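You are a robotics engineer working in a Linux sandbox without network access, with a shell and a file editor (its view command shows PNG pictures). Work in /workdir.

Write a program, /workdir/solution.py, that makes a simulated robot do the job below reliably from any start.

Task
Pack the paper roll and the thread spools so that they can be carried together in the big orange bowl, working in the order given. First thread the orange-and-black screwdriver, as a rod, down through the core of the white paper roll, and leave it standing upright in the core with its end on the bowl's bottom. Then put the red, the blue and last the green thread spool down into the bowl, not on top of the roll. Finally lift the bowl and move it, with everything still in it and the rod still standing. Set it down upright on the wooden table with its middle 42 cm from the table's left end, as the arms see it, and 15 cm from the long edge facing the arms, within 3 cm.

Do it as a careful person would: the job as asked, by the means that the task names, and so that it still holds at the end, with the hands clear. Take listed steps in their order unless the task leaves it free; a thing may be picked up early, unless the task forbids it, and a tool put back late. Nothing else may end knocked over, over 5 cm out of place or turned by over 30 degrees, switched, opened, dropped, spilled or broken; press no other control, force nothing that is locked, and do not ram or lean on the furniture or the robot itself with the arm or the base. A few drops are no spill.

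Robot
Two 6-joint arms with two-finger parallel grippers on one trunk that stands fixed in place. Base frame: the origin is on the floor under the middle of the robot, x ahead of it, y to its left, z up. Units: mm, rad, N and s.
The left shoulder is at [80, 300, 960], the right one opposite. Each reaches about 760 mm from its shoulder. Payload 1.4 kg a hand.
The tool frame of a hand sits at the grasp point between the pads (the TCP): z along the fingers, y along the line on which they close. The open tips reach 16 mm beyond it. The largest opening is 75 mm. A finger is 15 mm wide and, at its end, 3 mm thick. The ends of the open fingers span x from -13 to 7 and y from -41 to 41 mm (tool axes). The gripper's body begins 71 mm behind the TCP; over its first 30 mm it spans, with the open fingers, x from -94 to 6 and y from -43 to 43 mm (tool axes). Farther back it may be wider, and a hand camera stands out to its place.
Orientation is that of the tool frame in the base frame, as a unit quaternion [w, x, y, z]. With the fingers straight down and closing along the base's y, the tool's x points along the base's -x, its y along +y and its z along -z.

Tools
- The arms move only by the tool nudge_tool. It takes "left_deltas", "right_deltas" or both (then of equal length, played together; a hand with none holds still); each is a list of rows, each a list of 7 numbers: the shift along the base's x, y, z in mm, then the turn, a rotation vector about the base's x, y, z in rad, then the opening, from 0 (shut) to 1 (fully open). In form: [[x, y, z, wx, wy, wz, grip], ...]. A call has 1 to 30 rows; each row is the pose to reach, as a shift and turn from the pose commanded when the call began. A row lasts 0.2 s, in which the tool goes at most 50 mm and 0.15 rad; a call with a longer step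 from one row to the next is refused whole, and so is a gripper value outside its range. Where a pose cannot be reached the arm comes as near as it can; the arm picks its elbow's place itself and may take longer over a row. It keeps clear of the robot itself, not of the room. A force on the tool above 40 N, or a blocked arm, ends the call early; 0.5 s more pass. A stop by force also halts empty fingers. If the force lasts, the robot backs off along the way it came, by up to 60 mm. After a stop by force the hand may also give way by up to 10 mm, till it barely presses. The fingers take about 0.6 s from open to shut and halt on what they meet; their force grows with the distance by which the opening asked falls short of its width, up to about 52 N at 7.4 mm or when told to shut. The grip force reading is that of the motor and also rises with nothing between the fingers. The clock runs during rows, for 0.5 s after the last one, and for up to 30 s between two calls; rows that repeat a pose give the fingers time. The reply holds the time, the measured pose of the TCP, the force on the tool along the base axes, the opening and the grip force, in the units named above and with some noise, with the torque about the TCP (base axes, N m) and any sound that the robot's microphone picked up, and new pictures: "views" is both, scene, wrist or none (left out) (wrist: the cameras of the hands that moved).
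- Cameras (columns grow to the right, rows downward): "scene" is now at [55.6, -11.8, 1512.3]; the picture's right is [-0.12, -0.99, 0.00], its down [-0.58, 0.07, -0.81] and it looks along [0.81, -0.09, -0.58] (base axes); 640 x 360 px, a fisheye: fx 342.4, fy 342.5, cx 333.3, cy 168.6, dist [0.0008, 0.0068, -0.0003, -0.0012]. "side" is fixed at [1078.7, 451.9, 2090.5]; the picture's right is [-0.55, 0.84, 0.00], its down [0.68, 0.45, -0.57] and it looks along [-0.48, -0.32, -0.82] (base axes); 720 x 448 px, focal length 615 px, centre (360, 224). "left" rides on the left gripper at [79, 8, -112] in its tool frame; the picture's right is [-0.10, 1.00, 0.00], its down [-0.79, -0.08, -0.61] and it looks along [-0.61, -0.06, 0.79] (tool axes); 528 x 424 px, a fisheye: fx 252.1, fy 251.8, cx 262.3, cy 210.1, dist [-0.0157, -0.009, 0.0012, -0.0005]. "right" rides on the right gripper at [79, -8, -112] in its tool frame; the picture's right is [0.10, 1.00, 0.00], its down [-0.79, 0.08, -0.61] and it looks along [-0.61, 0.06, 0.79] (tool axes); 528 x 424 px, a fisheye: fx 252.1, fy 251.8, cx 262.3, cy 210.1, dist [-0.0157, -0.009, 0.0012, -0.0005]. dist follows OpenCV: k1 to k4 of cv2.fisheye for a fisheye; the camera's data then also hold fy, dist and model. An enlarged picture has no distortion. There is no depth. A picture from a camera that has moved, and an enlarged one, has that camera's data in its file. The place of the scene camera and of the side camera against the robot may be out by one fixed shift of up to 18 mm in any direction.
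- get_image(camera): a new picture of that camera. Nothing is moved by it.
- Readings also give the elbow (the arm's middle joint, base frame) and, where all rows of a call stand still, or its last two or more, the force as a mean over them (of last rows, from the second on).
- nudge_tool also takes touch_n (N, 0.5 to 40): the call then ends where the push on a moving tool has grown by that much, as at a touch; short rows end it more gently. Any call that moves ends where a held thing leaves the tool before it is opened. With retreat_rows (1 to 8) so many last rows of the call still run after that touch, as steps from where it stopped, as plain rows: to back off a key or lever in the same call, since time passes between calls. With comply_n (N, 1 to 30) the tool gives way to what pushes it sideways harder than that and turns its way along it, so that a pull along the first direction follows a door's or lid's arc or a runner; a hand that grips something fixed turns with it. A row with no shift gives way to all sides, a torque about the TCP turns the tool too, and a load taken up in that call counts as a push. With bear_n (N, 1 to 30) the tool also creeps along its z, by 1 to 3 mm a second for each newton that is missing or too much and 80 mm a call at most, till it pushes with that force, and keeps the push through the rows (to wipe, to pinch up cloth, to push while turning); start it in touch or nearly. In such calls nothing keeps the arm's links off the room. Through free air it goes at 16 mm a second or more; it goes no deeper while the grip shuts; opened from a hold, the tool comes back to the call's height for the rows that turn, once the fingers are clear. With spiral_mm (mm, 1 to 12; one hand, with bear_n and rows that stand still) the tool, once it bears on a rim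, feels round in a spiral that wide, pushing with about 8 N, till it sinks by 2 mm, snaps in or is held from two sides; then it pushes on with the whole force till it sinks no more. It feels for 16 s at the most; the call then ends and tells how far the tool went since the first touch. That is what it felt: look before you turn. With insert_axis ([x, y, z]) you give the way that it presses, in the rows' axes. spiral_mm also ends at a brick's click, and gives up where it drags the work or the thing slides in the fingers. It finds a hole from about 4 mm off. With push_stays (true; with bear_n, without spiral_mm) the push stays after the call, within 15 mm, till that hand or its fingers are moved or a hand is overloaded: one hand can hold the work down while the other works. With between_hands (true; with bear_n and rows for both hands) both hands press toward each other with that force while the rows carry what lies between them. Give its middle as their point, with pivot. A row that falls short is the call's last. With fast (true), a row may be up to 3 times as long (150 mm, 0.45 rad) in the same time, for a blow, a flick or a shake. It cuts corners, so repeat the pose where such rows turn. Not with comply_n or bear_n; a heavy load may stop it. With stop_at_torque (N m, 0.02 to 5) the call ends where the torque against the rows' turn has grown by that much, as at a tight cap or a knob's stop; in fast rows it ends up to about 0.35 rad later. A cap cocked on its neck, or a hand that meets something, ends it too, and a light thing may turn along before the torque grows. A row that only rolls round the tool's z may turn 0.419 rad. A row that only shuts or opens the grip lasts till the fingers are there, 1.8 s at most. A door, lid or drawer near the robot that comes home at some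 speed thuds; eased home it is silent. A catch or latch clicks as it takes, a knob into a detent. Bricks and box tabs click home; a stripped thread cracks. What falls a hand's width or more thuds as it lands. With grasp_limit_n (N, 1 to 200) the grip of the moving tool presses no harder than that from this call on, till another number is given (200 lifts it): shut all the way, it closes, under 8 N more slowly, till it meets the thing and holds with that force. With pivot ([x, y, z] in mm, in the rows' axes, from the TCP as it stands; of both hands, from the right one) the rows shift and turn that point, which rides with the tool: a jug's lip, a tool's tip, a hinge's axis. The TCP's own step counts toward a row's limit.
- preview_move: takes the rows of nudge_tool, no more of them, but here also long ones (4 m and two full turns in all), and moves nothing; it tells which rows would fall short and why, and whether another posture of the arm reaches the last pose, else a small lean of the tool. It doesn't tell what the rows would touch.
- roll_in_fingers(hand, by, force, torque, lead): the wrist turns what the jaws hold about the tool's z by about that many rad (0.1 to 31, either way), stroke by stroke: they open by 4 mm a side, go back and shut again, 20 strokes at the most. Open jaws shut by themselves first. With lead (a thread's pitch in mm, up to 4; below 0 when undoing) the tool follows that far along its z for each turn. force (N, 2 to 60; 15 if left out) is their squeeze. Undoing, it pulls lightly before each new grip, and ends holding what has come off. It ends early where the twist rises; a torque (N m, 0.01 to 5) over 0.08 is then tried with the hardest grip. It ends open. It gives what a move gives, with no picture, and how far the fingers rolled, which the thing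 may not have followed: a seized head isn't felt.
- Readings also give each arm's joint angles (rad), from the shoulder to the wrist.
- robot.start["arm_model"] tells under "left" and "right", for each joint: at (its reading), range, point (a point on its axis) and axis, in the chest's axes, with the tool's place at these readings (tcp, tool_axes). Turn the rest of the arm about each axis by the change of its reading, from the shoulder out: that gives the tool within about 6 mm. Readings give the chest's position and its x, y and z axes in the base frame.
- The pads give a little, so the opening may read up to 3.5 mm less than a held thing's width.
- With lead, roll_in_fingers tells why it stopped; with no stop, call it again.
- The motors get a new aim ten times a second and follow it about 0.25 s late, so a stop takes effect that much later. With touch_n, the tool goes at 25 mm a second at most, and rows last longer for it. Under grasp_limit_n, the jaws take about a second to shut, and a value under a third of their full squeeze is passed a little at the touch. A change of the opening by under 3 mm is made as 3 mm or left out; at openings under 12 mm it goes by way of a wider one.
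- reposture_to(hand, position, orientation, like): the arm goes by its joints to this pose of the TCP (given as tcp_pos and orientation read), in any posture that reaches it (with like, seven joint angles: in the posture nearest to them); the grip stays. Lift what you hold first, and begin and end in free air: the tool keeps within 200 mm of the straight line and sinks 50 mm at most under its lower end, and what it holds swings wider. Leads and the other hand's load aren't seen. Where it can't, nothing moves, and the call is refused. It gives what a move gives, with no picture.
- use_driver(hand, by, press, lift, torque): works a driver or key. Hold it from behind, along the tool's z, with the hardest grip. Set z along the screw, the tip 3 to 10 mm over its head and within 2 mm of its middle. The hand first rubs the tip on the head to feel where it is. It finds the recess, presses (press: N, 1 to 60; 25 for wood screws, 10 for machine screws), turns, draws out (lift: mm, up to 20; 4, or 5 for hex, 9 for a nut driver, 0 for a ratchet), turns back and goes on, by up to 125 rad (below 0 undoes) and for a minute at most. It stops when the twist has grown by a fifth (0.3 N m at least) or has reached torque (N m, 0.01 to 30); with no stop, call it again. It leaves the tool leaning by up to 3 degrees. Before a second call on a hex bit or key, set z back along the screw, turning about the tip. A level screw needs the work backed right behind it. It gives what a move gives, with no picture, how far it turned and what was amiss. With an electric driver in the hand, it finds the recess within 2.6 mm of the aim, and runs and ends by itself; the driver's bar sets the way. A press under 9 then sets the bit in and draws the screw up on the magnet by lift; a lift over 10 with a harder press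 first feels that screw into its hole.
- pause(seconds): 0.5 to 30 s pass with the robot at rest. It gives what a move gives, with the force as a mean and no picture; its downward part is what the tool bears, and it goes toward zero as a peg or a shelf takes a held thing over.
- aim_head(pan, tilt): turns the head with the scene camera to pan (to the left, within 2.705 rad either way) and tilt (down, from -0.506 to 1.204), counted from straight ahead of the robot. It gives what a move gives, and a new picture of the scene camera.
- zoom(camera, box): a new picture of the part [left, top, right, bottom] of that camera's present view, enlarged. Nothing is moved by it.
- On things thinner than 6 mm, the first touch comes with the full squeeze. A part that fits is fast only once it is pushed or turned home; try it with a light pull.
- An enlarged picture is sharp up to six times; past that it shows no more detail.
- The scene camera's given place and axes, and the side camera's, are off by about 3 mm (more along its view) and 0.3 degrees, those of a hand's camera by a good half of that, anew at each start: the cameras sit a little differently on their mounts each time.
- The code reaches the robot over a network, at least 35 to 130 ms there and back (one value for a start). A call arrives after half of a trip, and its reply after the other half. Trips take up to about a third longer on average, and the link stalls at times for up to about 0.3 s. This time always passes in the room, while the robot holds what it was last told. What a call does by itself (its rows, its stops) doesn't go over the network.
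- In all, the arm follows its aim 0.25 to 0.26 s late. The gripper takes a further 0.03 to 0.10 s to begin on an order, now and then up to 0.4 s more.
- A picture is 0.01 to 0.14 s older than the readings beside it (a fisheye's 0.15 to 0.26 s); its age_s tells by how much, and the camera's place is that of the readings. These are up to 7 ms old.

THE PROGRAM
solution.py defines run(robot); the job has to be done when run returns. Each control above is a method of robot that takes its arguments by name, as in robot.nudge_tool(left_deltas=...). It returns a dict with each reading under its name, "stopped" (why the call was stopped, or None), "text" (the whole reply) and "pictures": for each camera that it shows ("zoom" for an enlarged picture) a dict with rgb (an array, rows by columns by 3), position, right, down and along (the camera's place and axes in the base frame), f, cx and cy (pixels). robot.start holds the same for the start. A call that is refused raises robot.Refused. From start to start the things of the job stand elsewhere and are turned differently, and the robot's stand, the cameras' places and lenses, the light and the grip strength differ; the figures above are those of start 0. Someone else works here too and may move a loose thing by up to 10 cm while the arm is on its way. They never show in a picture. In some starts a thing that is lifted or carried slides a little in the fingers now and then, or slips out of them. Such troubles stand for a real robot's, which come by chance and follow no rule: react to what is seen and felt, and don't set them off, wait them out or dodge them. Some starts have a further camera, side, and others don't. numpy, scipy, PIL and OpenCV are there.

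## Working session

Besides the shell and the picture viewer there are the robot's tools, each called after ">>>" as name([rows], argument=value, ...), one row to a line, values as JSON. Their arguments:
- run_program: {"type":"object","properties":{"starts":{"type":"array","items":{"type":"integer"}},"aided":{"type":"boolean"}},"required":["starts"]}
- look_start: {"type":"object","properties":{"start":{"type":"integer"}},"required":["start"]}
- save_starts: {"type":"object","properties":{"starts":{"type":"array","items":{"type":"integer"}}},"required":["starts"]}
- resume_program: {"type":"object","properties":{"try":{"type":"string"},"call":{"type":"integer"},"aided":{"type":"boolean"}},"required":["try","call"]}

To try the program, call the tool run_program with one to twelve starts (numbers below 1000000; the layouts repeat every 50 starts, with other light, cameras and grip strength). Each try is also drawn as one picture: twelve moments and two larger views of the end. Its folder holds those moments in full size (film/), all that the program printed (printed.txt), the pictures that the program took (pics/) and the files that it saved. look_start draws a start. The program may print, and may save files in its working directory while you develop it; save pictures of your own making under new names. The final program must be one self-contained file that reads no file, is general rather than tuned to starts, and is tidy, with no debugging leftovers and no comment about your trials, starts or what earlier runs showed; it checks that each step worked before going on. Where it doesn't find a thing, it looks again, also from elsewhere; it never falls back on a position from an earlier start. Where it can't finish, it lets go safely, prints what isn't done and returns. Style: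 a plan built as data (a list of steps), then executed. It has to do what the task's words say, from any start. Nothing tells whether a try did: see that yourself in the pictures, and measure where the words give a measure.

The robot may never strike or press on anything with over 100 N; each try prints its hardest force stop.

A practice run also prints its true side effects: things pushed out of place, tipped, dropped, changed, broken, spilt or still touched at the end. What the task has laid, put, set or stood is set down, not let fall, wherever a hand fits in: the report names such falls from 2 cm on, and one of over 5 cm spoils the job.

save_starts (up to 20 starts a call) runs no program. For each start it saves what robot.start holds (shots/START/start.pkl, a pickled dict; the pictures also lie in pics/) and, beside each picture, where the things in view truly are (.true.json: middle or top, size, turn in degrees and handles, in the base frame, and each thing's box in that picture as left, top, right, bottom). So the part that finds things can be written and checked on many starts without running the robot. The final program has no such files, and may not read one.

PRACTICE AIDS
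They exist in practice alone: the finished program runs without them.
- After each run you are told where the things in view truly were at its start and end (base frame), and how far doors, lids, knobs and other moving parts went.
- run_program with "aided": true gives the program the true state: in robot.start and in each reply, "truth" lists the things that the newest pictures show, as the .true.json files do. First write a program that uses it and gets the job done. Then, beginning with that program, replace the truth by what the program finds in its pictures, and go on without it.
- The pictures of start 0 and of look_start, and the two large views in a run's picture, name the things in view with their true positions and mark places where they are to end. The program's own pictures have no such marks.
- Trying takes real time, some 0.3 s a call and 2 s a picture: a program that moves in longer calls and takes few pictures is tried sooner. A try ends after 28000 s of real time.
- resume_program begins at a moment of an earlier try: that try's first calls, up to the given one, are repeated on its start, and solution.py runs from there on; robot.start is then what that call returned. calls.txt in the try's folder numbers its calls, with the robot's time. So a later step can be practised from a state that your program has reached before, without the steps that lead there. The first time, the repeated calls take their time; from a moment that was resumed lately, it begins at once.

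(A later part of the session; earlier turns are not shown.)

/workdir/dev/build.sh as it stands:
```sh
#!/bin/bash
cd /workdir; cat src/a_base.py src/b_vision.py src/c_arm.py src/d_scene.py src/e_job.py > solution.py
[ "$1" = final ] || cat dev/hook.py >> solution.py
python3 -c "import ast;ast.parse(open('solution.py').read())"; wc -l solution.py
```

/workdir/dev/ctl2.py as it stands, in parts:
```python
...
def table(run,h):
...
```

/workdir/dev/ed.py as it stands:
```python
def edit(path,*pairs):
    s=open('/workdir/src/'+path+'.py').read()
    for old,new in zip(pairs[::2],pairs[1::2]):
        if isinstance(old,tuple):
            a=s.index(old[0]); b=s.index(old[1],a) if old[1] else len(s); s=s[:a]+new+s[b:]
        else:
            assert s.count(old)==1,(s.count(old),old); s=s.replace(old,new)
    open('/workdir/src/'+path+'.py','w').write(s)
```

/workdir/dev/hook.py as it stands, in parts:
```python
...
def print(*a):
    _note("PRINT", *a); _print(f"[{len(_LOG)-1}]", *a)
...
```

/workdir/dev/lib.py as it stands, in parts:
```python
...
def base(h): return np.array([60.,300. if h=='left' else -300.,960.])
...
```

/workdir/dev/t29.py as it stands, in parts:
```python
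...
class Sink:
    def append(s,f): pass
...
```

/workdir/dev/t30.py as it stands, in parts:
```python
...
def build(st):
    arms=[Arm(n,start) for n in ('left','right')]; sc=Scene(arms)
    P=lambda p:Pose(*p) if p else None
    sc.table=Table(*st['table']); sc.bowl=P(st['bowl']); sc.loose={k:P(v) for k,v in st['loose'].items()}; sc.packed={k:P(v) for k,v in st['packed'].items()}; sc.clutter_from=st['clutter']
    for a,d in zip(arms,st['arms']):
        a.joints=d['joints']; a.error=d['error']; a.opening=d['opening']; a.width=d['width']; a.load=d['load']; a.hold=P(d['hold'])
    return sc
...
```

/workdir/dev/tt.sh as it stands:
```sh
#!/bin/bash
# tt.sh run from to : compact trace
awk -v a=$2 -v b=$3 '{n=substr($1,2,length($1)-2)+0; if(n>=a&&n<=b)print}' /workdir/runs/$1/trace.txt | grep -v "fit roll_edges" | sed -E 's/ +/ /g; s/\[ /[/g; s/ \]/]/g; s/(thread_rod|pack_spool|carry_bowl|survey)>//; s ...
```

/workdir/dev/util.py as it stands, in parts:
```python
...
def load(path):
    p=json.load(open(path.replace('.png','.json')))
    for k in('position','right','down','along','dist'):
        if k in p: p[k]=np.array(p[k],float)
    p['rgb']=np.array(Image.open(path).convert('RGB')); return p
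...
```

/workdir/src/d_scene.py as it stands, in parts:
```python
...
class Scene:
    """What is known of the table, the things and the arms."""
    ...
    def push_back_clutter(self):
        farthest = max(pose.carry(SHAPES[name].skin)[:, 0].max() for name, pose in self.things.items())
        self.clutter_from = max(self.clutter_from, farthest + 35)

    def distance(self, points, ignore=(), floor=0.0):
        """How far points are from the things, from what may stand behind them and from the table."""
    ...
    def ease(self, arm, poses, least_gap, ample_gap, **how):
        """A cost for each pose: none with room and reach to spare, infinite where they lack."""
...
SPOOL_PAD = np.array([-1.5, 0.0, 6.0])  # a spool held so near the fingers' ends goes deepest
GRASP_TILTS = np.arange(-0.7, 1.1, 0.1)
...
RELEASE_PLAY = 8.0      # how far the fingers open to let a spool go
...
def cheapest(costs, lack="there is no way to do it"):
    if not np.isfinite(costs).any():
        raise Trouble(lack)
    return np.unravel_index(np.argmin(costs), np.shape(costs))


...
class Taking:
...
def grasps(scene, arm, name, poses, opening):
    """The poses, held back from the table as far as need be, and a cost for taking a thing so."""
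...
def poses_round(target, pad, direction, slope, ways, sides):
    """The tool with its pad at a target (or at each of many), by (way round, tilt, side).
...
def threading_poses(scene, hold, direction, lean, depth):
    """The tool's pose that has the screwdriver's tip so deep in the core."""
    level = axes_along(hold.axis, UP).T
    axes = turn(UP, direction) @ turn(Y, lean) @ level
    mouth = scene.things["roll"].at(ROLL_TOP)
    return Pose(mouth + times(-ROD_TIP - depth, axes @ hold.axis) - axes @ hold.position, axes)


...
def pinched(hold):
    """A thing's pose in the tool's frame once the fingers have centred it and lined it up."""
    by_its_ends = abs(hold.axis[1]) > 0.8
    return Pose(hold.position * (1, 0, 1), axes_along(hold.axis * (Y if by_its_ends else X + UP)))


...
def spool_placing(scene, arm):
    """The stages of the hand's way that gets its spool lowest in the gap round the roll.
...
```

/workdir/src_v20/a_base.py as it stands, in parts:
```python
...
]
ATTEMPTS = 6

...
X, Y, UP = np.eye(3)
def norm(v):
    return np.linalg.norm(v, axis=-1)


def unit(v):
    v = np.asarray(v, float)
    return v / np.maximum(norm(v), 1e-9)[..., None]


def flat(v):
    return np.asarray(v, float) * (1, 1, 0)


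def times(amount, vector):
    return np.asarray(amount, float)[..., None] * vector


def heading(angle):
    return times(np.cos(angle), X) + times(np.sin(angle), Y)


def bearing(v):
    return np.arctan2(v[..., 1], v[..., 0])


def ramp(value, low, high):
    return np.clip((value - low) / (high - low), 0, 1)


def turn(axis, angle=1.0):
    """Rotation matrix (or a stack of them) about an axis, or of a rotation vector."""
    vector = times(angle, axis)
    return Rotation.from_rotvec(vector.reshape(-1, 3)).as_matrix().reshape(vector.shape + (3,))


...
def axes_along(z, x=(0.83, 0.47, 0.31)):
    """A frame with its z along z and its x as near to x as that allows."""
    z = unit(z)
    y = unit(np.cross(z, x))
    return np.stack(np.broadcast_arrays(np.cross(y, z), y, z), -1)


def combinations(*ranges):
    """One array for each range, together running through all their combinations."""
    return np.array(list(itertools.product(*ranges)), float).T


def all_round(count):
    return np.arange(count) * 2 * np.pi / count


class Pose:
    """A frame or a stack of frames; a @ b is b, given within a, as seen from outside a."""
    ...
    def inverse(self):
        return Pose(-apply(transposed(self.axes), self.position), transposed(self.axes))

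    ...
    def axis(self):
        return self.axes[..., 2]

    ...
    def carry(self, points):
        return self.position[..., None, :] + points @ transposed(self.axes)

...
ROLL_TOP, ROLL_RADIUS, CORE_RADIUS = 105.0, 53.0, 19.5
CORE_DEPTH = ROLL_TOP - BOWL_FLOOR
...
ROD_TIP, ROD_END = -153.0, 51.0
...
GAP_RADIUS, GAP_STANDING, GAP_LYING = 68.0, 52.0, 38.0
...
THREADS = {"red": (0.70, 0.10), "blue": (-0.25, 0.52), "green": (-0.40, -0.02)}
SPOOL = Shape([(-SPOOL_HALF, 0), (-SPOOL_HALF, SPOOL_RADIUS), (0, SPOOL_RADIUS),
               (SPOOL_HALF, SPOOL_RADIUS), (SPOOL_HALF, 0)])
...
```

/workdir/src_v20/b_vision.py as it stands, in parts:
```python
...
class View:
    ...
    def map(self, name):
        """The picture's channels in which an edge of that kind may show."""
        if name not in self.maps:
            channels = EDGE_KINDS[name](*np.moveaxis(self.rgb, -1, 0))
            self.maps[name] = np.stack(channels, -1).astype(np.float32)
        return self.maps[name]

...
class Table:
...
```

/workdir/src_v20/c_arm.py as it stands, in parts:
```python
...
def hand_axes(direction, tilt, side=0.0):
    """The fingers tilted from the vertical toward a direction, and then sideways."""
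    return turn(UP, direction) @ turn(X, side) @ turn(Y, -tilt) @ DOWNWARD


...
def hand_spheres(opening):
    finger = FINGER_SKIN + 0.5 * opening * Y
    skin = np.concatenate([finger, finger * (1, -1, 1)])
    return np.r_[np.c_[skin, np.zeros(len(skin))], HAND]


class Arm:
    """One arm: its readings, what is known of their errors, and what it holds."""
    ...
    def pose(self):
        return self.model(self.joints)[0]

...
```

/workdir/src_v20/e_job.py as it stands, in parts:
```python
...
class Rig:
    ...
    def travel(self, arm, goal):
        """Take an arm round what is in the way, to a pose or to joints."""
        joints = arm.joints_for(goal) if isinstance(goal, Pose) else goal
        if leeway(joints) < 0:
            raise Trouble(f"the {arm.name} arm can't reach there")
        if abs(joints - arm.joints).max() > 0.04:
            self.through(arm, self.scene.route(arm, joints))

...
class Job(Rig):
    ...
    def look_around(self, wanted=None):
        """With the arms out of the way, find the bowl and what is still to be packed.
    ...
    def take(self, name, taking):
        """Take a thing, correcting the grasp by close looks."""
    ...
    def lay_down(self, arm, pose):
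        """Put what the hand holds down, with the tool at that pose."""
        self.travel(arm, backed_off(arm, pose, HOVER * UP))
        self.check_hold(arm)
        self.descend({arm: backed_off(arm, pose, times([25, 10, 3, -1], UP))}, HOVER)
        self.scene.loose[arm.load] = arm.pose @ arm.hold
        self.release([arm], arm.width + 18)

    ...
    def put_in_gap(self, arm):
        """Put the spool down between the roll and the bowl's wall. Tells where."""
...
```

```bash
cd /workdir && dev/tt.sh 030_start62 28 135 230 2>/dev/null || sed -n 1,5p dev/tt.sh
```

```text
[28] calibrate>look_from>travel r:30 p[400. -187. 1146.7] F[-0.5 -0.1 -2.5] w75.0 
[29] calibrate>sees_bowl get_image right 
[29] fit edges 0.93 moved [-4.9 -1.9 -0.6] at [525.9 -157.2 910.5]
[30] calibrate>park>travel l:2 p[245.6 534.9 1059.1] F[-1.1 -2.3 -2.7] w75.0 
[31] calibrate>park>travel r:19 p[244.1 -534.1 1060.4] F[-0.9 2.3 -0.4] w75.0 
[32] calibrate>find_bowl>bowl_near zoom scene 
[32] fit edges 0.72 moved [-0. 0. 0.] at [526.1 -157.1 910.3]
[32] fit edges 0.72 moved [-0. -0. -0.] at [526.1 -157.1 910.3]
[33] find_rod>look_around>find_bowl>bowl_near zoom scene 
[33] fit edges 0.73 moved [-0. -0. -0.] at [526. -157.1 910.3]
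[33] fit edges 0.72 moved [-0. -0. -0.] at [526. -157.1 910.3]
[34] find_rod>look_around>outlooks zoom scene 
[35] find_rod>look_around>outlooks zoom scene 
[35] fit rod_edges 0.76 moved [1.3 0.1 -0.] at [502.6 -352.9 925.8]
[36] take>travel r:25 p[510.2 -352.6 978.4] F[-4.7 0.7 -1.3] w56.1 
[37] take zoom right 
[37] fit rod_edges 0.69 moved [0.8 5.1 -0.4] at [503.4 -350.3 925.7]
[38] take>descend r:7 p[512.3 -345.1 946.4] F[0.2 -0.5 2.3] w56.1 miss [0.3 0.7 1.3] 
[39] take zoom right 
[39] fit rod_edges 0.74 moved [0.2 0.7 -0.3] at [503.6 -349.9 925.7]
[40] take>descend r:4 p[513.4 -345.4 931.4] F[-0.1 0.4 1.6] w56.1 miss [1.4 -0.1 0.6] 
[41] take>descend r:3 p[512.2 -343.6 920.8] F[1.3 -0.3 1.3] w56.1 miss [0.4 1.6 -0.1] 
[42] take>descend r:2 p[511.6 -345.7 915.2] F[4.6 -1. 2.6] w55.8 miss [-0.1 -0.5 0.3] 
[43] take>fingers r:2 p[511.8 -346.5 915.] F[0.4 -0.7 0.6] w32.5 
[44] take r:6 p[509.8 -346.6 972.6] F[-3.4 1.1 -2.3] w0.0 miss [-3.2 0.2 -2.5] stopped in row 6 (right hand): the held thing left the tool; the commanded pose is now the measured one 
[44] PRINT stand the screwdriver in the roll's core: stopped in row 6 (right hand): the held thing left the tool; the commanded pose is now the measured one
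[45] recover>fingers r:2 p[509.9 -346.9 972.7] F[-3.5 0.8 -1.5] w36.0 
[46] recover>travel r:25 p[247.8 -532.4 1060.] F[1.3 -1.1 0.1] w36.0 
[47] find_rod>look_around>find_bowl>bowl_near zoom scene 
[47] fit edges 0.74 moved [0. 0. 0.] at [526.1 -157.1 910.3]
[47] fit edges 0.73 moved [0. -0. -0.] at [526.1 -157.1 910.3]
[48] find_rod>look_around>outlooks zoom scene 
[49] find_rod>look_around>outlooks zoom scene 
[49] fit rod_edges 0.64 moved [-0.5 1.4 -0.] at [506.9 -351.6 925.8]
[50] take>travel r:25 p[508.2 -340.6 980.1] F[-5.8 0.2 -2.3] w56.1 
[51] take zoom right 
[51] fit rod_edges 0.69 moved [0.3 3.3 -0.4] at [507.1 -349.6 925.7]
[52] take>descend r:6 p[516.9 -343.1 949.] F[0.6 0.7 3.9] w56.1 miss [3.2 -0.8 0.1] 
[53] take zoom right 
[53] fit rod_edges 0.70 moved [0.2 -1.2 -0.7] at [507.4 -350.4 925.6]
[54] take>descend r:4 p[515.7 -345.3 935.5] F[2.7 0.9 0.9] w56.1 miss [0.9 -0.8 1.1] 
[55] take>descend r:3 p[516.4 -344.5 933.6] F[2.6 0.1 3.8] w56.1 miss [0.9 0.6 9.3] 
[56] take>descend r:4 p[520.4 -344.8 928.9] F[-0.8 -1.4 7.2] w55.8 miss [4.6 0.7 10.6] 
[57] take>descend r:3 p[518. -344.9 929.6] F[-5.5 -0.1 1.5] w56.1 miss [-2.4 -0.1 -10.5] 
[57] PRINT stand the screwdriver in the roll's core: something is in the way
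[58] recover r:7 p[508.5 -342.7 957.9] F[-4.7 0.1 -1.5] w56.1 miss [-6.8 -0.4 -11.8] 
[59] recover>travel r:25 p[246.8 -533.6 1059.5] F[1.7 -2. 2.2] w56.1 
[60] find_rod>look_around>find_bowl>bowl_near zoom scene 
[60] fit edges 0.72 moved [0.1 3.3 0.] at [526.2 -153.7 910.3]
[60] fit edges 0.74 moved [-0. -0. -0.] at [526.2 -153.7 910.3]
[61] find_rod>look_around>outlooks zoom scene 
[62] find_rod>look_around>outlooks zoom scene 
[62] fit rod_edges 0.58 moved [0. 1.7 -0.1] at [507.4 -351.3 925.7]
[63] take>travel r:25 p[518.2 -343.2 972.7] F[3. -2.4 1.4] w56.1 
[64] take zoom right 
[64] fit rod_edges 0.57 moved [0.9 2.8 -0.3] at [508.2 -349.6 925.7]
[65] take>descend r:6 p[517.6 -344.9 946.3] F[0.5 -0.2 1.8] w56.1 miss [-0.1 -0.7 2.7] 
[66] take zoom right 
[66] fit rod_edges 0.65 moved [0.7 -0.3 -0.9] at [508.8 -349.8 925.5]
[67] take>descend r:4 p[518.1 -343.1 926.4] F[1. -0.3 1.6] w56.1 miss [0.2 1.3 -2.4] 
[68] take>descend r:3 p[516.7 -345. 918.6] F[0.8 0. 1.3] w56.1 miss [-1.1 -0.6 -0.2] 
[69] take>descend r:2 p[518.6 -344. 914.2] F[-1.5 -1. 1.1] w56.1 miss [0.9 0.4 1.4] 
[70] take>fingers r:2 p[520.6 -344.8 914.] F[1.4 -1.4 2.5] w32.5 
[71] take r:6 p[515.9 -344. 963.9] F[-2.3 1. -1.9] w32.5 miss [-5.7 1.1 -10.2] 
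[72] lay_down>travel r:30 p[463.9 -420.3 990.9] F[-1.7 -1. -0.5] w32.5 
[73] lay_down>travel r:9 p[432.9 -424.9 985.4] F[-2.5 -0.8 -1.4] w32.5 
[74] lay_down>descend r:8 p[432.7 -426.9 942.5] F[5.6 1.1 0.7] w32.5 miss [1.6 -1.2 -2.1] 
[75] lay_down>descend r:3 p[431.3 -425.3 933.] F[-0.3 0.3 0.2] w32.5 miss [0.4 0.4 3.3] 
[76] lay_down>descend r:3 p[430.7 -425.2 921.9] F[-0.3 0.1 1.1] w32.5 miss [0. 0.5 -0.8] 
[77] lay_down>descend r:2 p[430.8 -426.4 919.] F[3.1 0.8 2.3] w32.5 miss [0.2 -0.8 0.3] 
[78] lay_down>release>fingers r:2 p[434.4 -427.7 920.] F[0. -0.5 2.2] w50.5 
[79] lay_down>release r:9 p[424. -423.4 977.1] F[-0.1 -0.4 -1.2] w50.5 miss [-4.9 2.1 -2.8] 
[80] find_rod>look_around>park>travel r:17 p[246.6 -535.6 1064.9] F[2.1 -2. 1.] w50.5 
[81] find_rod>look_around>find_bowl>bowl_near zoom scene 
[81] fit edges 0.73 moved [0.3 0.2 0.] at [526.5 -153.6 910.3]
[81] fit edges 0.75 moved [0. 0. 0.] at [526.5 -153.5 910.3]
[82] find_rod>look_around>outlooks zoom scene 
[83] find_rod>look_around>outlooks zoom scene 
[83] fit rod_edges 0.69 moved [1.9 2.8 0.1] at [425.2 -437.2 925.9]
[84] take>travel r:18 p[435.1 -422.8 973.4] F[-4.6 2.2 -1.] w55.5 
[85] take zoom right 
[85] fit rod_edges 0.15 moved [-0.8 0.4 -0.1] at [424.9 -437. 925.9]
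[85] PRINT stand the screwdriver in the roll's core: it is no longer where it was
[86] recover>travel r:18 p[248.5 -533. 1060.7] F[1.7 -1.8 2.9] w55.5 
[87] find_rod>look_around>find_bowl>bowl_near zoom scene 
[87] fit edges 0.73 moved [-0.1 -0.2 -0.] at [526.4 -153.7 910.3]
[87] fit edges 0.73 moved [-0. -0. -0.] at [526.3 -153.8 910.3]
[88] find_rod>look_around>outlooks zoom scene 
[89] find_rod>look_around>outlooks zoom scene 
[89] fit rod_edges 0.72 moved [4.6 1.2 0.1] at [406.9 -531.8 925.9]
[90] take>travel r:17 p[406. -512.9 980.] F[-2.3 2.7 -0.8] w55.5 
[91] take zoom right 
[91] fit rod_edges 0.64 moved [-6. 2.4 -3.5] at [405. -530.4 925.6]
[92] take>descend r:6 p[407.8 -513. 946.3] F[1.8 -2. 0.9] w55.5 miss [0.2 -0.2 -1.5] 
[93] take zoom right 
[93] fit rod_edges 0.70 moved [0.3 -0.2 -0.5] at [405.3 -530.4 925.5]
[94] take>descend r:3 p[410.7 -514.2 936.4] F[-0.4 0.2 2.] w55.5 miss [0.1 -0.3 2.5] 
[95] take>descend r:3 p[412.1 -513.9 922.7] F[0.4 -0.1 1.6] w55.5 miss [-0.1 0.5 -1.3] 
[96] take>descend r:2 p[413.2 -514.5 920.5] F[-1.4 0.4 3.] w55.5 miss [-0.1 0.3 2.4] 
[97] take>fingers r:2 p[413. -514.1 918.8] F[-1.4 0.5 1.] w31.6 
[98] take r:6 p[415. -514.5 975.8] F[1.6 -1.7 0.4] w0.0 miss [1. 0.7 -3.] stopped in row 6 (right hand): the held thing left the tool; the commanded pose is now the measured one 
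[98] PRINT stand the screwdriver in the roll's core: stopped in row 6 (right hand): the held thing left the tool; the commanded pose is now the measured one
[99] recover>fingers r:2 p[414.7 -514.8 975.6] F[0. -0.1 0.6] w36.0 
[100] recover>travel r:18 p[244.5 -535.5 1059.4] F[2.9 -2. 2.6] w36.0 
[101] find_rod>look_around>find_bowl>bowl_near zoom scene 
[101] fit edges 0.71 moved [0.2 0.1 0.] at [526.5 -153.6 910.3]
[101] fit edges 0.72 moved [-0. 0. 0.] at [526.5 -153.6 910.3]
[102] find_rod>look_around>outlooks zoom scene 
[103] find_rod>look_around>outlooks zoom scene 
[103] fit rod_edges 0.64 moved [3.7 1.1 0.1] at [412. -537.9 925.9]
[104] take>travel r:30 p[422.8 -530.8 976.7] F[-7.7 1.4 -2.7] w56.1 
[105] take>travel r:1 p[422.8 -530.8 976.8] F[-4.7 1.4 -1.7] w56.1 
[106] take zoom right 
[106] fit rod_edges 0.61 moved [-3.3 2.7 -2.2] at [410.6 -536.5 925.7]
[107] take>descend r:6 p[425.1 -530.1 947.6] F[-0.3 -0.7 1.5] w56.1 miss [3.5 -0.3 1.6] 
[108] take zoom right 
[108] fit rod_edges 0.64 moved [-0. 0.5 -0.4] at [410.7 -536.1 925.6]
[109] take>descend r:4 p[419.8 -529. 930.5] F[0.4 -1.5 0.9] w56.1 miss [-1.4 0.4 -1.5] 
[110] take>descend r:3 p[420.9 -529.6 923.7] F[0. -0.2 0.6] w56.1 miss [-0.2 -0.3 1.7] 
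[111] take>descend r:3 p[420.9 -530.3 919.3] F[3.4 0.2 5.2] w55.8 miss [-0.1 -1. 3.3] 
[112] take>fingers r:2 p[422.1 -530.5 919.] F[-1.1 1.3 2.5] w32.5 
[113] take r:6 p[418.6 -529.6 967.9] F[0.3 0.1 0.2] w0.0 miss [-4.6 1.3 -11.2] stopped in row 6 (right hand): the held thing left the tool; the commanded pose is now the measured one 
[113] PRINT stand the screwdriver in the roll's core: stopped in row 6 (right hand): the held thing left the tool; the commanded pose is now the measured one
[114] recover>fingers r:2 p[418.7 -529.6 967.9] F[2.2 -0.2 0.7] w36.0 
[115] recover>travel r:30 p[244.8 -534.6 1060.] F[4.6 -3.7 4.9] w36.0 
[116] find_rod>look_around>find_bowl>bowl_near zoom scene 
[116] fit edges 0.72 moved [-0.1 -0.1 -0.] at [526.4 -153.7 910.3]
[116] fit edges 0.72 moved [-0. -0. -0.] at [526.4 -153.7 910.3]
[117] find_rod>look_around>outlooks zoom scene 
[118] find_rod>look_around>outlooks zoom scene 
[118] fit rod_edges 0.62 moved [2.9 5.5 0.1] at [408.3 -542.5 925.9]
[119] take>travel r:16 p[412.4 -523.2 975.2] F[-4.6 3.1 -2.5] w56.1 
[120] take zoom right 
[120] fit rod_edges 0.69 moved [-2.3 2. -0.1] at [407.1 -541.4 925.9]
[121] take>descend r:6 p[413.3 -525.1 945.2] F[4.1 -3.8 1.4] w56.1 miss [0.3 -0.6 -1.9] 
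[122] take zoom right 
[122] fit rod_edges 0.64 moved [-1.2 -1.8 0.8] at [406.1 -542.6 926.]
[123] take>descend r:3 p[412.6 -526.8 933.3] F[4.1 -3.8 0.3] w56.1 miss [-0.5 -0.1 -0.6] 
[124] take>descend r:3 p[414.2 -525.7 926.] F[0.3 -1.1 1.2] w56.1 miss [0.3 1.3 2.1] 
[125] take>descend r:3 p[413.7 -527.6 920.1] F[0.4 0.7 1.5] w56.1 miss [-0.7 -0.4 2.2] 
[126] take>fingers r:2 p[413.7 -528.3 918.9] F[1.2 -0.6 2.4] w33.2 
[127] take r:6 p[412.1 -528.5 977.1] F[-4.4 4.4 -2.6] w33.2 miss [-2.4 0.5 -1.9] 
[128] lay_down>travel r:8 p[458.2 -496. 972.8] F[1.3 -0.7 -1.3] w33.2 
[129] lay_down>descend r:7 p[453.3 -496.4 937.4] F[5.6 -3.6 0.3] w33.2 miss [-1.7 -0.6 -2.] 
[130] lay_down>descend r:3 p[455.1 -495.4 925.6] F[3.2 -2.9 0.5] w33.2 miss [0.3 0.3 1.3] 
[131] lay_down>descend r:3 p[454.8 -495.6 919.6] F[4.7 -3.5 2.2] w33.2 miss [0. 0. 2.3] 
[132] lay_down>descend r:2 p[455.2 -495.1 919.1] F[1. -1.7 4.3] w33.2 miss [0.4 0.5 5.9] 
[133] lay_down>release>fingers r:2 p[455.5 -494.8 916.6] F[-0.3 -1.1 2.3] w51.1 
[134] lay_down>release r:9 p[454.7 -494.5 974.5] F[-4.1 2.7 -1.5] w51.1 miss [-1.4 0.6 -2.1] 
[135] find_rod>look_around>park>travel r:22 p[247.4 -534. 1059.6] F[0.4 -0.1 1.5] w51.1 
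```

View /workdir/runs/030_start62/film.png

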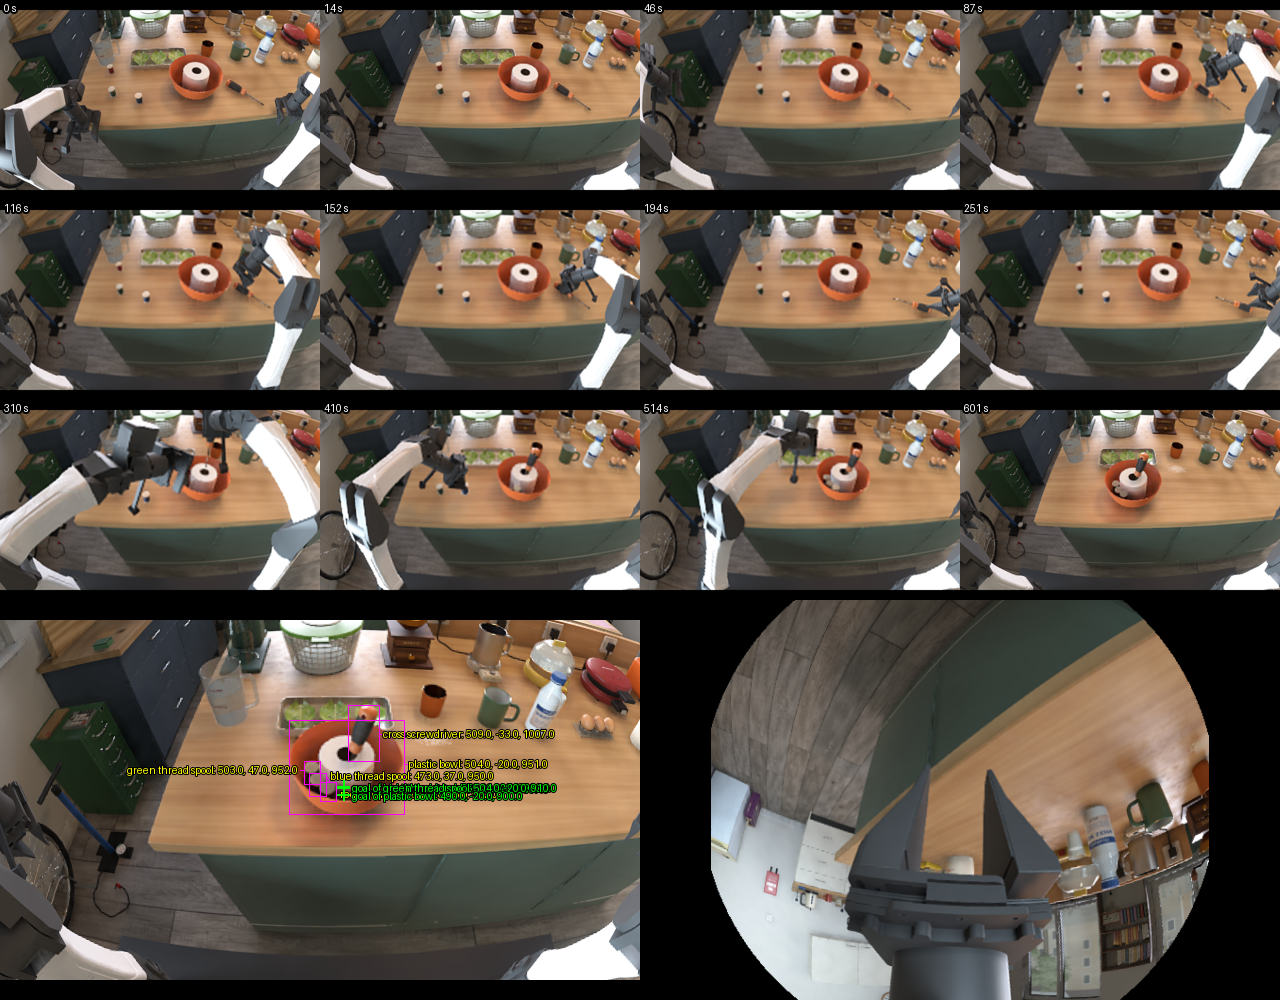

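```bash
cd /workdir && sed -i 's/^ATTEMPTS = 6/ATTEMPTS = 10/' src/a_base.py && cat > dev/t31.py <<'EOF'
import sys; sys.path.insert(0,'/workdir/dev')
from t30 import *
import glob,json
for s in range(40):
    try:
        t=json.load(open(glob.glob(f'/workdir/shots/{s}/pics/*scene*.true.json')[0]))
    except Exception as e: print(s,e); continue
    if s==0: print(str(t)[:600])
    th=t if isinstance(t,list) else t.get('things',t)
    d={x['name']:x for x in th} if isinstance(th,list) else th
    b=np.array(d['plastic bowl']['middle'][:2])
    sp=[np.array(d[c+' thread spool']['middle'][:2]) for c in ('red','blue','green') if c+' thread spool' in d]
    print(s,b,round(np.linalg.norm(b-(60,300))),round(np.linalg.norm(b-(60,-300))),[round(np.linalg.norm(p-(60,-300))) for p in sp], d['table edge']['top'] if 'table edge' in d else '')
EOF
OMP_NUM_THREADS=1 timeout 500 python3 dev/t31.py
```

```text
{'time_s': 0.0, 'things': [{'name': 'cross screwdriver', 'centre': [519.0, -206.0, 915.0], 'size': [204.0, 34.0, 31.0], 'yaw': 174.0, 'tilt': 0, 'foot_top_z': [900.0, 931.0], 'handles': [[575.0, -212.0, 915.0]], 'box': [381, 222, 404, 299]}, {'name': 'red thread spool', 'centre': [586.0, 424.0, 922.0], 'size': [30.0, 30.0, 44.0], 'yaw': -138.0, 'tilt': 0, 'foot_top_z': [900.0, 944.0], 'box': [121, 238, 135, 248]}, {'name': 'plastic bowl', 'centre': [500.0, 4.0, 951.0], 'size': [220.0, 214.0, 101.0], 'yaw': 90.0, 'tilt': 0, 'foot_top_z': [900.0, 1001.0], 'box': [240, 209, 355, 306]}, {'name': 'Traceback (most recent call last):
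  File "/workdir/dev/t31.py", line 11, in <module>
    b=np.array(d['plastic bowl']['middle'][:2])
               ~~~~~~~~~~~~~~~~~^^^^^^^^^^
KeyError: 'middle'
```

```bash
cd /workdir && sed -i "s/\['middle'\]/['centre']/g; s/d\['table edge'\]\['top'\]/d['table edge'].get('top',d['table edge'].get('centre'))/; /if s==0/d" dev/t31.py && OMP_NUM_THREADS=1 timeout 500 python3 dev/t31.py
```

```text
0 [500.   4.] 530 535 [895, 732, 588] [485.0, -450.0, 900.0]
1 [ 611. -100.] 681 586 [819, 571, 658] [535.0, -500.0, 900.0]
2 [500. -66.] 572 498 [726, 755, 620] [485.0, -400.0, 900.0]
3 [500. -80.] 581 492 [608, 687, 729] [485.0, -450.0, 900.0]
4 [577. -50.] 624 574 [914, 650, 578] [485.0, -450.0, 900.0]
5 [500. -61.] 569 501 [601, 679, 591] [485.0, -500.0, 900.0]
6 [ 550. -149.] 665 513 [696, 686, 731] [535.0, -500.0, 900.0]
7 [568. -50.] 617 566 [742, 720, 598] [485.0, -450.0, 900.0]
8 [550.   2.] 574 576 [934, 672, 869] [535.0, -450.0, 900.0]
9 [ 550. -115.] 642 524 [611, 622, 549] [535.0, -450.0, 900.0]
10 [500. -81.] 582 491 [736, 617, 679] [485.0, -450.0, 900.0]
11 [550. -48.] 601 551 [899, 605, 725] [535.0, -400.0, 900.0]
12 [ 533. -150.] 653 496 [804, 564, 679] [485.0, -550.0, 900.0]
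13 [550. -97.] 631 530 [697, 724, 656] [535.0, -450.0, 900.0]
14 [500. -28.] 549 517 [746, 693, 576] [485.0, -400.0, 900.0]
15 [ 500. -100.] 595 483 [761, 646, 621] [485.0, -550.0, 900.0]
16 [600. -12.] 624 612 [825, 673, 685] [585.0, -350.0, 900.0]
17 [ 500. -156.] 634 463 [768, 687, 520] [485.0, -500.0, 900.0]
18 [500. -91.] 589 487 [680, 618, 566] [485.0, -450.0, 900.0]
19 [550. -65.] 611 543 [731, 735, 562] [535.0, -400.0, 900.0]
20 [ 500. -114.] 604 478 [734, 647, 707] [485.0, -550.0, 900.0]
21 [500. -99.] 594 484 [822, 668, 672] [485.0, -450.0, 900.0]
22 [500.  -6.] 536 529 [874, 773, 593] [485.0, -450.0, 900.0]
23 [550. -70.] 614 541 [896, 660, 576] [535.0, -500.0, 900.0]
24 [ 500. -183.] 653 455 [631, 585, 648] [485.0, -550.0, 900.0]
25 [524.   0.] 553 553 [825, 680, 761] [435.0, -400.0, 900.0]
26 [ 550. -151.] 666 512 [663, 540, 677] [535.0, -500.0, 900.0]
27 [566. -50.] 615 564 [699, 776, 584] [485.0, -450.0, 900.0]
28 [579.   0.] 599 599 [826, 788, 784] [535.0, -400.0, 900.0]
29 [ 565. -100.] 644 543 [698, 661, 604] [485.0, -500.0, 900.0]
30 [550. -89.] 626 533 [885, 670, 670] [535.0, -450.0, 900.0]
31 [ 581. -100.] 657 558 [718, 726, 753] [535.0, -500.0, 900.0]
32 [550.  37.] 556 595 [948, 787, 669] [535.0, -400.0, 900.0]
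33 [500. -91.] 589 487 [777, 586, 526] [485.0, -450.0, 900.0]
34 [594.   0.] 612 612 [864, 691, 786] [535.0, -400.0, 900.0]
35 [550. -77.] 618 538 [805, 702, 644] [535.0, -500.0, 900.0]
36 [ 550. -146.] 663 514 [707, 528, 672] [535.0, -500.0, 900.0]
37 [550. -47.] 600 551 [758, 603, 718] [535.0, -500.0, 900.0]
38 [ 550. -118.] 644 523 [806, 753, 512] [535.0, -450.0, 900.0]
39 [500.   9.] 528 538 [779, 685, 615] [485.0, -450.0, 900.0]
```

```bash
cd /workdir && cat > dev/t32.py <<'EOF'
import sys; sys.path.insert(0,'/workdir/dev')
from t30 import *
S=pickle.load(open('/workdir/dev/state_029_start59.pkl','rb'))
st=[s for s in S if s[0]=='place'][0][2]
for dist in (560,600,620,640,655,665,680,700):
    sc=build(st); a=sc.arms[0]; a.error=np.zeros(21); sc.loose={}
    sc.bowl=Pose(np.r_[(a.base+dist*heading(-0.7))[:2],sc.table.height]); sc.clutter_from=2000
    tilt=np.interp(dist,(560,660),(0.6,0.8))
    spool=Pose(np.array([500,200,922.]))
    out=[]
    for t in (tilt,):
      for above in (19,):
        ax=hand_axes(0,t); tool=Pose(spool.position+above*UP-ax@SPOOL_PAD,ax); a.hold=tool.inverse@spool
        for name in ('red','blue','green'):
            a.load=name
            try:
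                w=spool_placing(sc,a); s=sc.bowl.inverse@w[-1]@a.hold
                out.append(f"h{s.position[2]:.0f} r{norm(s.position[:2]):.0f} tilt{np.arccos(-w[-1].axis[2]):.2f}")
                sc.packed[name]=Pose(GAP_RADIUS*unit(flat(s.position))+GAP_STANDING*UP)
            except Trouble as e: out.append(str(e))
    print(dist,out)
EOF
OMP_NUM_THREADS=1 timeout 500 python3 dev/t32.py; for r in 029_start51 029_start56 030_start62; do OMP_NUM_THREADS=1 timeout 170 python3 dev/t29.py runs/$r 400 2>&1 | tail -12; done
```

```text
560 ['h60 r71 tilt0.61', 'h72 r71 tilt0.69', 'h72 r76 tilt0.73']
600 ['h62 r73 tilt0.65', 'h72 r71 tilt0.77', 'h72 r76 tilt0.73']
620 ['h64 r71 tilt0.73', 'h70 r73 tilt0.81', 'h76 r73 tilt0.77']
640 ['h64 r71 tilt0.73', 'h70 r73 tilt0.81', 'h74 r73 tilt0.81']
655 ['h66 r71 tilt0.77', 'h70 r73 tilt0.81', 'h74 r73 tilt0.85']
665 ['h68 r71 tilt0.81', 'h68 r71 tilt0.81', 'h78 r73 tilt0.85']
680 ['h68 r71 tilt0.81', 'h74 r73 tilt0.89', 'h78 r73 tilt0.89']
700 ['h70 r71 tilt0.85', 'h78 r73 tilt0.89', 'h78 r73 tilt0.89']
92 red plan h 62 r 71 lean 0.03 tilt 0.77 hold [14.1 -0.  20.8]
95 red plan h 62 r 71 lean 0.04 tilt 0.77 hold [14.2  0.9 20.8]
   released at 60
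128 blue plan h 76 r 76 lean 0.09 tilt 0.89 hold [11.6  0.  18. ]
131 blue plan h 76 r 73 lean 0.09 tilt 0.89 hold [11.1  0.7 17.4]
   released at 78
157 green plan h 76 r 76 lean 0.09 tilt 0.89 hold [11.   0.  18.1]
160 green plan h 76 r 71 lean 0.09 tilt 0.89 hold [10.5 -0.2 19.7]
   released at 80
   released at 9
133 red plan h 66 r 70 lean 0.03 tilt 0.77 hold [10.6 -0.  19.4]
136 red plan h 64 r 71 lean 0.07 tilt 0.73 hold [12.6 -0.7 17. ]
   released at 64
162 blue plan h 76 r 71 lean 0.10 tilt 0.89 hold [ 8.9  0.  17.6]
165 blue plan h 76 r 71 lean 0.05 tilt 0.85 hold [ 8.2 -0.2 19.7]
   released at 77
191 green plan h 72 r 71 lean 0.00 tilt 0.81 hold [13.  -0.  19.3]
194 green plan h 72 r 70 lean 0.01 tilt 0.81 hold [12.2 -0.4 21. ]
   released at 69
   released at 37
178 red plan h 66 r 73 lean 0.13 tilt 0.77 hold [12.9  0.  17.4]
181 red plan h 64 r 73 lean 0.17 tilt 0.73 hold [12.5 -0.3 18.2]
   released at 65
208 blue plan h 64 r 69 lean 0.03 tilt 0.77 hold [12.6 -0.  19.1]
211 blue plan h 64 r 69 lean 0.03 tilt 0.77 hold [12.5  0.4 19.8]
   released at 65
243 green plan h 76 r 71 lean 0.05 tilt 0.85 hold [11.3  0.  18.1]
246 green plan h 80 r 69 lean 0.06 tilt 0.89 hold [ 7.8 -0.3 26.6]
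248 green plan h 80 r 69 lean 0.06 tilt 0.89 hold [ 7.3 -0.4 27.4]
   released at 76
   released at 8
```

```bash
cd /workdir && mkdir -p /tmp/h && (ls -d runs/030_start6[3-9] runs/030_start7* runs/029_start5[02-57-9] | OMP_NUM_THREADS=1 timeout 550 xargs -P2 -I{} sh -c 'python3 dev/t29.py {} 400 > /tmp/h/$(basename {}).txt 2>&1'); for f in /tmp/h/*.txt; do echo $(basename $f) $(grep -B1 released $f | grep -v '^--' | awk '/plan/{printf "p%s(t%s)",$5,$11} /released/{printf " %s | ",$3}'); done
```

```text
029_start50.txt p54(t0.57) 55 | p58(t0.61) 59 | p56(t0.57) 55 |
029_start52.txt p54(t0.57) 55 | p62(t0.61) 63 | p60(t0.65) 59 |
029_start53.txt p56(t0.57) 55 | p68(t0.65) 68 | p62(t0.65) 62 |
029_start54.txt p68(t0.65) 70 | p66(t0.69) 61 | p72(t0.73) 65 |
029_start55.txt p56(t0.57) 57 | p56(t0.65) 56 | p58(t0.61) 56 |
029_start57.txt p64(t0.65) 65 | p74(t0.73) 72 | p68(t0.77) 70 |
029_start58.txt 75 | p66(t0.73) 66 | p68(t0.69) 66 | p64(t0.65) 62 |
029_start59.txt p70(t0.77) 72 | p66(t0.77) 68 | p72(t0.89) 74 |
030_start63.txt p62(t0.73) 65 | p66(t0.77) 64 | p66(t0.77) 65 |
030_start64.txt p56(t0.57) 56 | p58(t0.57) 59 | p60(t0.61) 61 |
030_start65.txt p60(t0.65) 60 | p58(t0.65) 57 | p62(t0.69) 61 |
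030_start66.txt p62(t0.69) 60 | p72(t0.81) 71 | p62(t0.77) 62 |
030_start67.txt p56(t0.65) 56 | p70(t0.81) 67 | p64(t0.73) 60 |
030_start68.txt p68(t0.73) 67 | p66(t0.73) 63 | p68(t0.77) 65 |
030_start69.txt p62(t0.57) 62 | p62(t0.69) 60 | p70(t0.73) 68 |
030_start70.txt p64(t0.57) 65 | p68(t0.69) 71 | p66(t0.73) 67 |
030_start71.txt p62(t0.69) 62 | p64(t0.69) 63 | p62(t0.65) 62 |
030_start72.txt p58(t0.57) 58 | p58(t0.57) 58 | p58(t0.61) 59 |
030_start73.txt p62(t0.69) 63 | p66(t0.61) 63 | p70(t0.69) 69 |
```

```bash
cd /workdir && cat > /tmp/e2.py <<'EOF'
import sys; sys.path.insert(0,'/workdir/dev')
from ed import edit
edit('d_scene',
('def spool_taking(scene, colour):','def threading_poses('),
'''def spool_grasp(scene, arm, colour, spool):
    """How an arm can take a spool, near its top and by its ends if it lies, or None."""
    placing_tilt = np.interp(norm(scene.bowl.position - arm.base), (560, 660), (0.6, 0.8))
    if spool.lean < 0.5:
        ways, sides = bearing(spool.position - arm.base) + np.linspace(-1.5, 1.5, 21), np.zeros(1)
        choices = [(19, ways, 56.0), (19, ways, 42.0)]
    else:
        ways, sides = bearing(spool.axis) + all_round(2), np.linspace(-0.4, 0.4, 9)
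        choices = [(11, ways + np.pi / 2, 64.0), (2, ways, 56.0), (2, ways, 42.0)]
    for above, ways, opening in choices:
        poses = poses_round(spool.position + above * UP, SPOOL_PAD, 0.0, 0.0, ways, sides)
        poses, costs = grasps(scene, arm, colour, poses, opening)
        costs += abs(GRASP_TILTS - placing_tilt)[:, None]
        if np.isfinite(costs).any():
            return Taking(arm, poses[cheapest(costs)], opening)
    return None


def shortfall(scene, taking, spool):
    """How far above its rest in the bowl a spool that is taken so would have to be let go."""
    hold = pinched(taking.pose.inverse @ spool)
    try:
        way = spool_placing(scene, taking.arm, hold, 2 * abs(hold.carry(SPOOL.skin)[:, 1]).max())
    except Trouble:
        return np.inf
    return (scene.bowl.inverse @ way[-1] @ hold).position[2] - GAP_STANDING


def handing_on(scene, taking, colour):
    """The taking that puts a spool down for the other arm, with that arm's shortfall."""
    arm, spool = taking.arm, scene.loose[colour]
    other, = (each for each in scene.arms if each is not arm)
    inset, aside = combinations(np.arange(60.0, 200.0, 20), np.arange(-240.0, 241.0, 20))
    places = scene.table.spot(inset, aside) + (spool.position[2] - scene.table.height) * UP
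    turned = bearing(places - arm.base) - bearing(taking.pose.axis)
    moves = Pose(places, turn(UP, turned)) @ Pose(-spool.position)
    costs = scene.ease(arm, moves @ taking.pose, 10, 25, opening=taking.opening, ignore=("table", colour))
    costs += np.where(scene.distance(places, ("table", colour)) > 65, 0, np.inf)
    costs += np.maximum(norm(places - arm.base), norm(places - other.base)) / 100 - ramp(inset, 60, 120)
    move = moves[costs.argmin()]
    onward = np.isfinite(costs.min()) and spool_grasp(scene, other, colour, move @ spool)
    return (replace(taking, laying=move @ taking.pose),
            shortfall(scene, onward, move @ spool) if onward else np.inf)


def spool_taking(scene, colour):
    """How to take a spool: to pack it, or else to hand it on to an arm that gets it lower in the bowl."""
    spool, options = scene.loose[colour], []
    for arm in sorted(scene.arms, key=lambda a: norm(a.base - spool.position) - 200 * a.side):
        taking = spool_grasp(scene, arm, colour, spool)
        if taking:
            options.append((taking, shortfall(scene, taking, spool)))
            if options[-1][1] < SMALL_SHORTFALL:
                return taking
    if len(options) == 1:
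        options.append(handing_on(scene, options[0][0], colour))
    costs = [short + 5 * bool(taking.laying) for taking, short in options]
    best, = cheapest(costs, f"the {colour} spool can't be packed from where it is")
    return options[best][0]


''',
'''RELEASE_PLAY = 8.0      # how far the fingers open to let a spool go
''','''RELEASE_PLAY = 8.0      # how far the fingers open to let a spool go
SMALL_SHORTFALL = 19.0  # so far it may then slide down the bowl's wall
''',
'''    places = arm.base + times(aside, Y)
    places += times(inset - (places - scene.table.corner) @ scene.table.inward, X)
''','''    places = scene.table.spot(inset, arm.base[1] + aside)
''',
'def way_into_gap(scene, arm, placing):','def way_into_gap(scene, arm, hold, placing):',
'spool = (placing @ arm.hold).position - scene.bowl.position','spool = (placing @ hold).position - scene.bowl.position',
'times(outward, unit(flat(spool))), arm.hold.position)','times(outward, unit(flat(spool))), hold.position)',
'def spool_placing(scene, arm):','def spool_placing(scene, arm, hold, width):',
'around, hold = bearing(arm.base - scene.bowl.position) + aside, arm.hold','around = bearing(arm.base - scene.bowl.position) + aside',
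'hand_spheres(arm.width + RELEASE_PLAY + 1.5)','hand_spheres(width + RELEASE_PLAY + 1.5)',
'way_into_gap(scene, arm, poses[best]','way_into_gap(scene, arm, hold, poses[best]',
'3, 7, opening=arm.width + 1.5)','3, 7, opening=width + 1.5)',
'0.5, 1, opening=arm.width + 1.5)','0.5, 1, opening=width + 1.5)')
edit('a_base','from dataclasses import dataclass','from dataclasses import dataclass, replace')
edit('b_vision','''    def grid(self, above, step, insets):''','''    def spot(self, inset, y):
        """The point of the top that lies so far from the front edge at that y."""
        level = times(y, Y) + self.height * UP
        return level + times(inset - (level - self.corner) @ self.inward, X)

    def grid(self, above, step, insets):''')
edit('e_job',
'''        if self.look_around(colour) and colour not in scene.packed:
            taking = spool_taking(scene, colour)
            self.take(colour, taking)
            looks.append((taking.arm, self.put_in_gap(taking.arm)))
''','''        for _ in range(3):
            if not self.look_around(colour) or colour in scene.packed:
                break
            taking = spool_taking(scene, colour)
            self.take(colour, taking)
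            if not taking.laying:
                looks.append((taking.arm, self.put_in_gap(taking.arm)))
                break
            self.lay_down(taking.arm, taking.laying)
''',
'self.travel(arm, spool_placing(scene, arm)[0])','self.travel(arm, spool_placing(scene, arm, arm.hold, arm.width)[0])',
'way = spool_placing(scene, arm)\n','way = spool_placing(scene, arm, arm.hold, arm.width)\n')
EOF
python3 /tmp/e2.py && dev/build.sh && cat > dev/t33.py <<'EOF'
import sys; sys.path.insert(0,'/workdir/dev')
from t30 import *
import glob,json
def scene_of(s,lean_dir=0.0):
    t=json.load(open(glob.glob(f'/workdir/shots/{s}/pics/*scene*.true.json')[0]))
    d={x['name']:x for x in t['things']}
    arms=[Arm(n,start) for n in ('left','right')]; sc=Scene(arms)
    for a in arms: a.joints=a.parking
    e=d['table edge'].get('top',d['table edge'].get('centre'))
    sc.table=Table(np.array([e[0]-125,e[1]+950,900.]),X,-Y)
    sc.bowl=Pose(np.r_[d['plastic bowl']['centre'][:2],900])
    for c in THREADS:
        if c+' thread spool' in d: sc.loose[c]=Pose(d[c+' thread spool']['centre'])
    axis=unit(UP+0.27*heading(lean_dir))
    sc.packed['screwdriver']=Pose(ROLL_TOP*UP+16.5*heading(lean_dir)+(-ROD_TIP-CORE_DEPTH/axis[2])*axis,axes_along(axis))
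    sc.push_back_clutter()
    return sc
if __name__=='__main__':
  for s in map(int,sys.argv[2:]):
    sc=scene_of(s,float(sys.argv[1])); out=[]; t0=time.process_time()
    for c in list(sc.loose):
        for _ in range(3):
            try: tk=spool_taking(sc,c)
            except Trouble as e: out.append(str(e)); break
            sp=sc.loose[c]; hold=tk.pose.inverse@sp
            if tk.laying:
                sc.loose[c]=tk.laying@hold; out.append(f"{tk.arm.name[0]}({shortfall(sc,tk,sp):.0f})->{sc.loose[c].position[:2].round()}")
            else:
                del sc.loose[c]; hold=pinched(hold); w=spool_placing(sc,tk.arm,hold,29); p=(sc.bowl.inverse@w[-1]@hold).position
                sc.packed[c]=Pose(GAP_RADIUS*unit(flat(p))+GAP_STANDING*UP); out.append(f"{tk.arm.name[0]}{p[2]-52:.0f}"); break
    print(s,sc.bowl.position[:2],' '.join(out),f"{time.process_time()-t0:.0f}s",flush=True)
EOF
OMP_NUM_THREADS=1 timeout 500 python3 dev/t33.py 0.3 $(seq 0 19) > /tmp/a.txt 2>&1 & OMP_NUM_THREADS=1 timeout 500 python3 dev/t33.py 0.3 $(seq 20 39) > /tmp/b.txt 2>&1; wait; cat /tmp/a.txt /tmp/b.txt
```

```text
2093 solution.py
0 [500.   4.] l8 l8 l4 24s
1 [ 611. -100.] l14 r8 r12 17s
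2 [500. -66.] l4 l4 l4 16s
3 [500. -80.] l4 l4 l12 15s
4 [577. -50.] l12 l14 l14 11s
5 [500. -61.] l4 l8 l4 18s
6 [ 550. -149.] l12 r14 l(22)->[530.  40.] r8 25s
7 [568. -50.] l8 l14 l14 12s
8 [550.   2.] l12 l4 l4 17s
9 [ 550. -115.] l12 l18 l18 10s
10 [500. -81.] l8 l8 l8 18s
11 [550. -48.] l12 l10 l10 15s
12 [ 533. -150.] l12 r4 r14 22s
13 [550. -97.] l8 l16 l16 10s
14 [500. -28.] l4 l4 l4 21s
15 [ 500. -100.] l8 l10 l10 17s
16 [600. -12.] l8 l14 l14 13s
17 [ 500. -156.] l12 l16 l16 13s
18 [500. -91.] l8 l8 l8 18s
19 [550. -65.] l8 l14 l14 15s
20 [ 500. -114.] l8 l12 l12 14s
21 [500. -99.] l8 l10 l10 16s
22 [500.  -6.] l4 l4 l4 22s
23 [550. -70.] l12 l14 l14 13s
24 [ 500. -183.] l12 r8 r12 23s
25 [524.   0.] l4 l4 l4 20s
26 [ 550. -151.] l12 r4 r14 22s
27 [566. -50.] l8 l14 l14 12s
28 [579.   0.] l8 l12 l10 15s
29 [ 565. -100.] l12 r12 r8 22s
30 [550. -89.] l12 l14 r14 17s
31 [ 581. -100.] l12 l18 l(22)->[530.  60.] r12 19s
32 [550.  37.] l12 l4 l4 20s
33 [500. -91.] l8 l8 l8 17s
34 [594.   0.] l8 l14 l14 15s
35 [550. -77.] l8 l12 l16 13s
36 [ 550. -146.] l12 r4 r14 23s
37 [550. -47.] l8 l10 l10 17s
38 [ 550. -118.] l12 l(20)->[530.  60.] r12 r4 33s
39 [500.   9.] l4 l4 l4 23s
```

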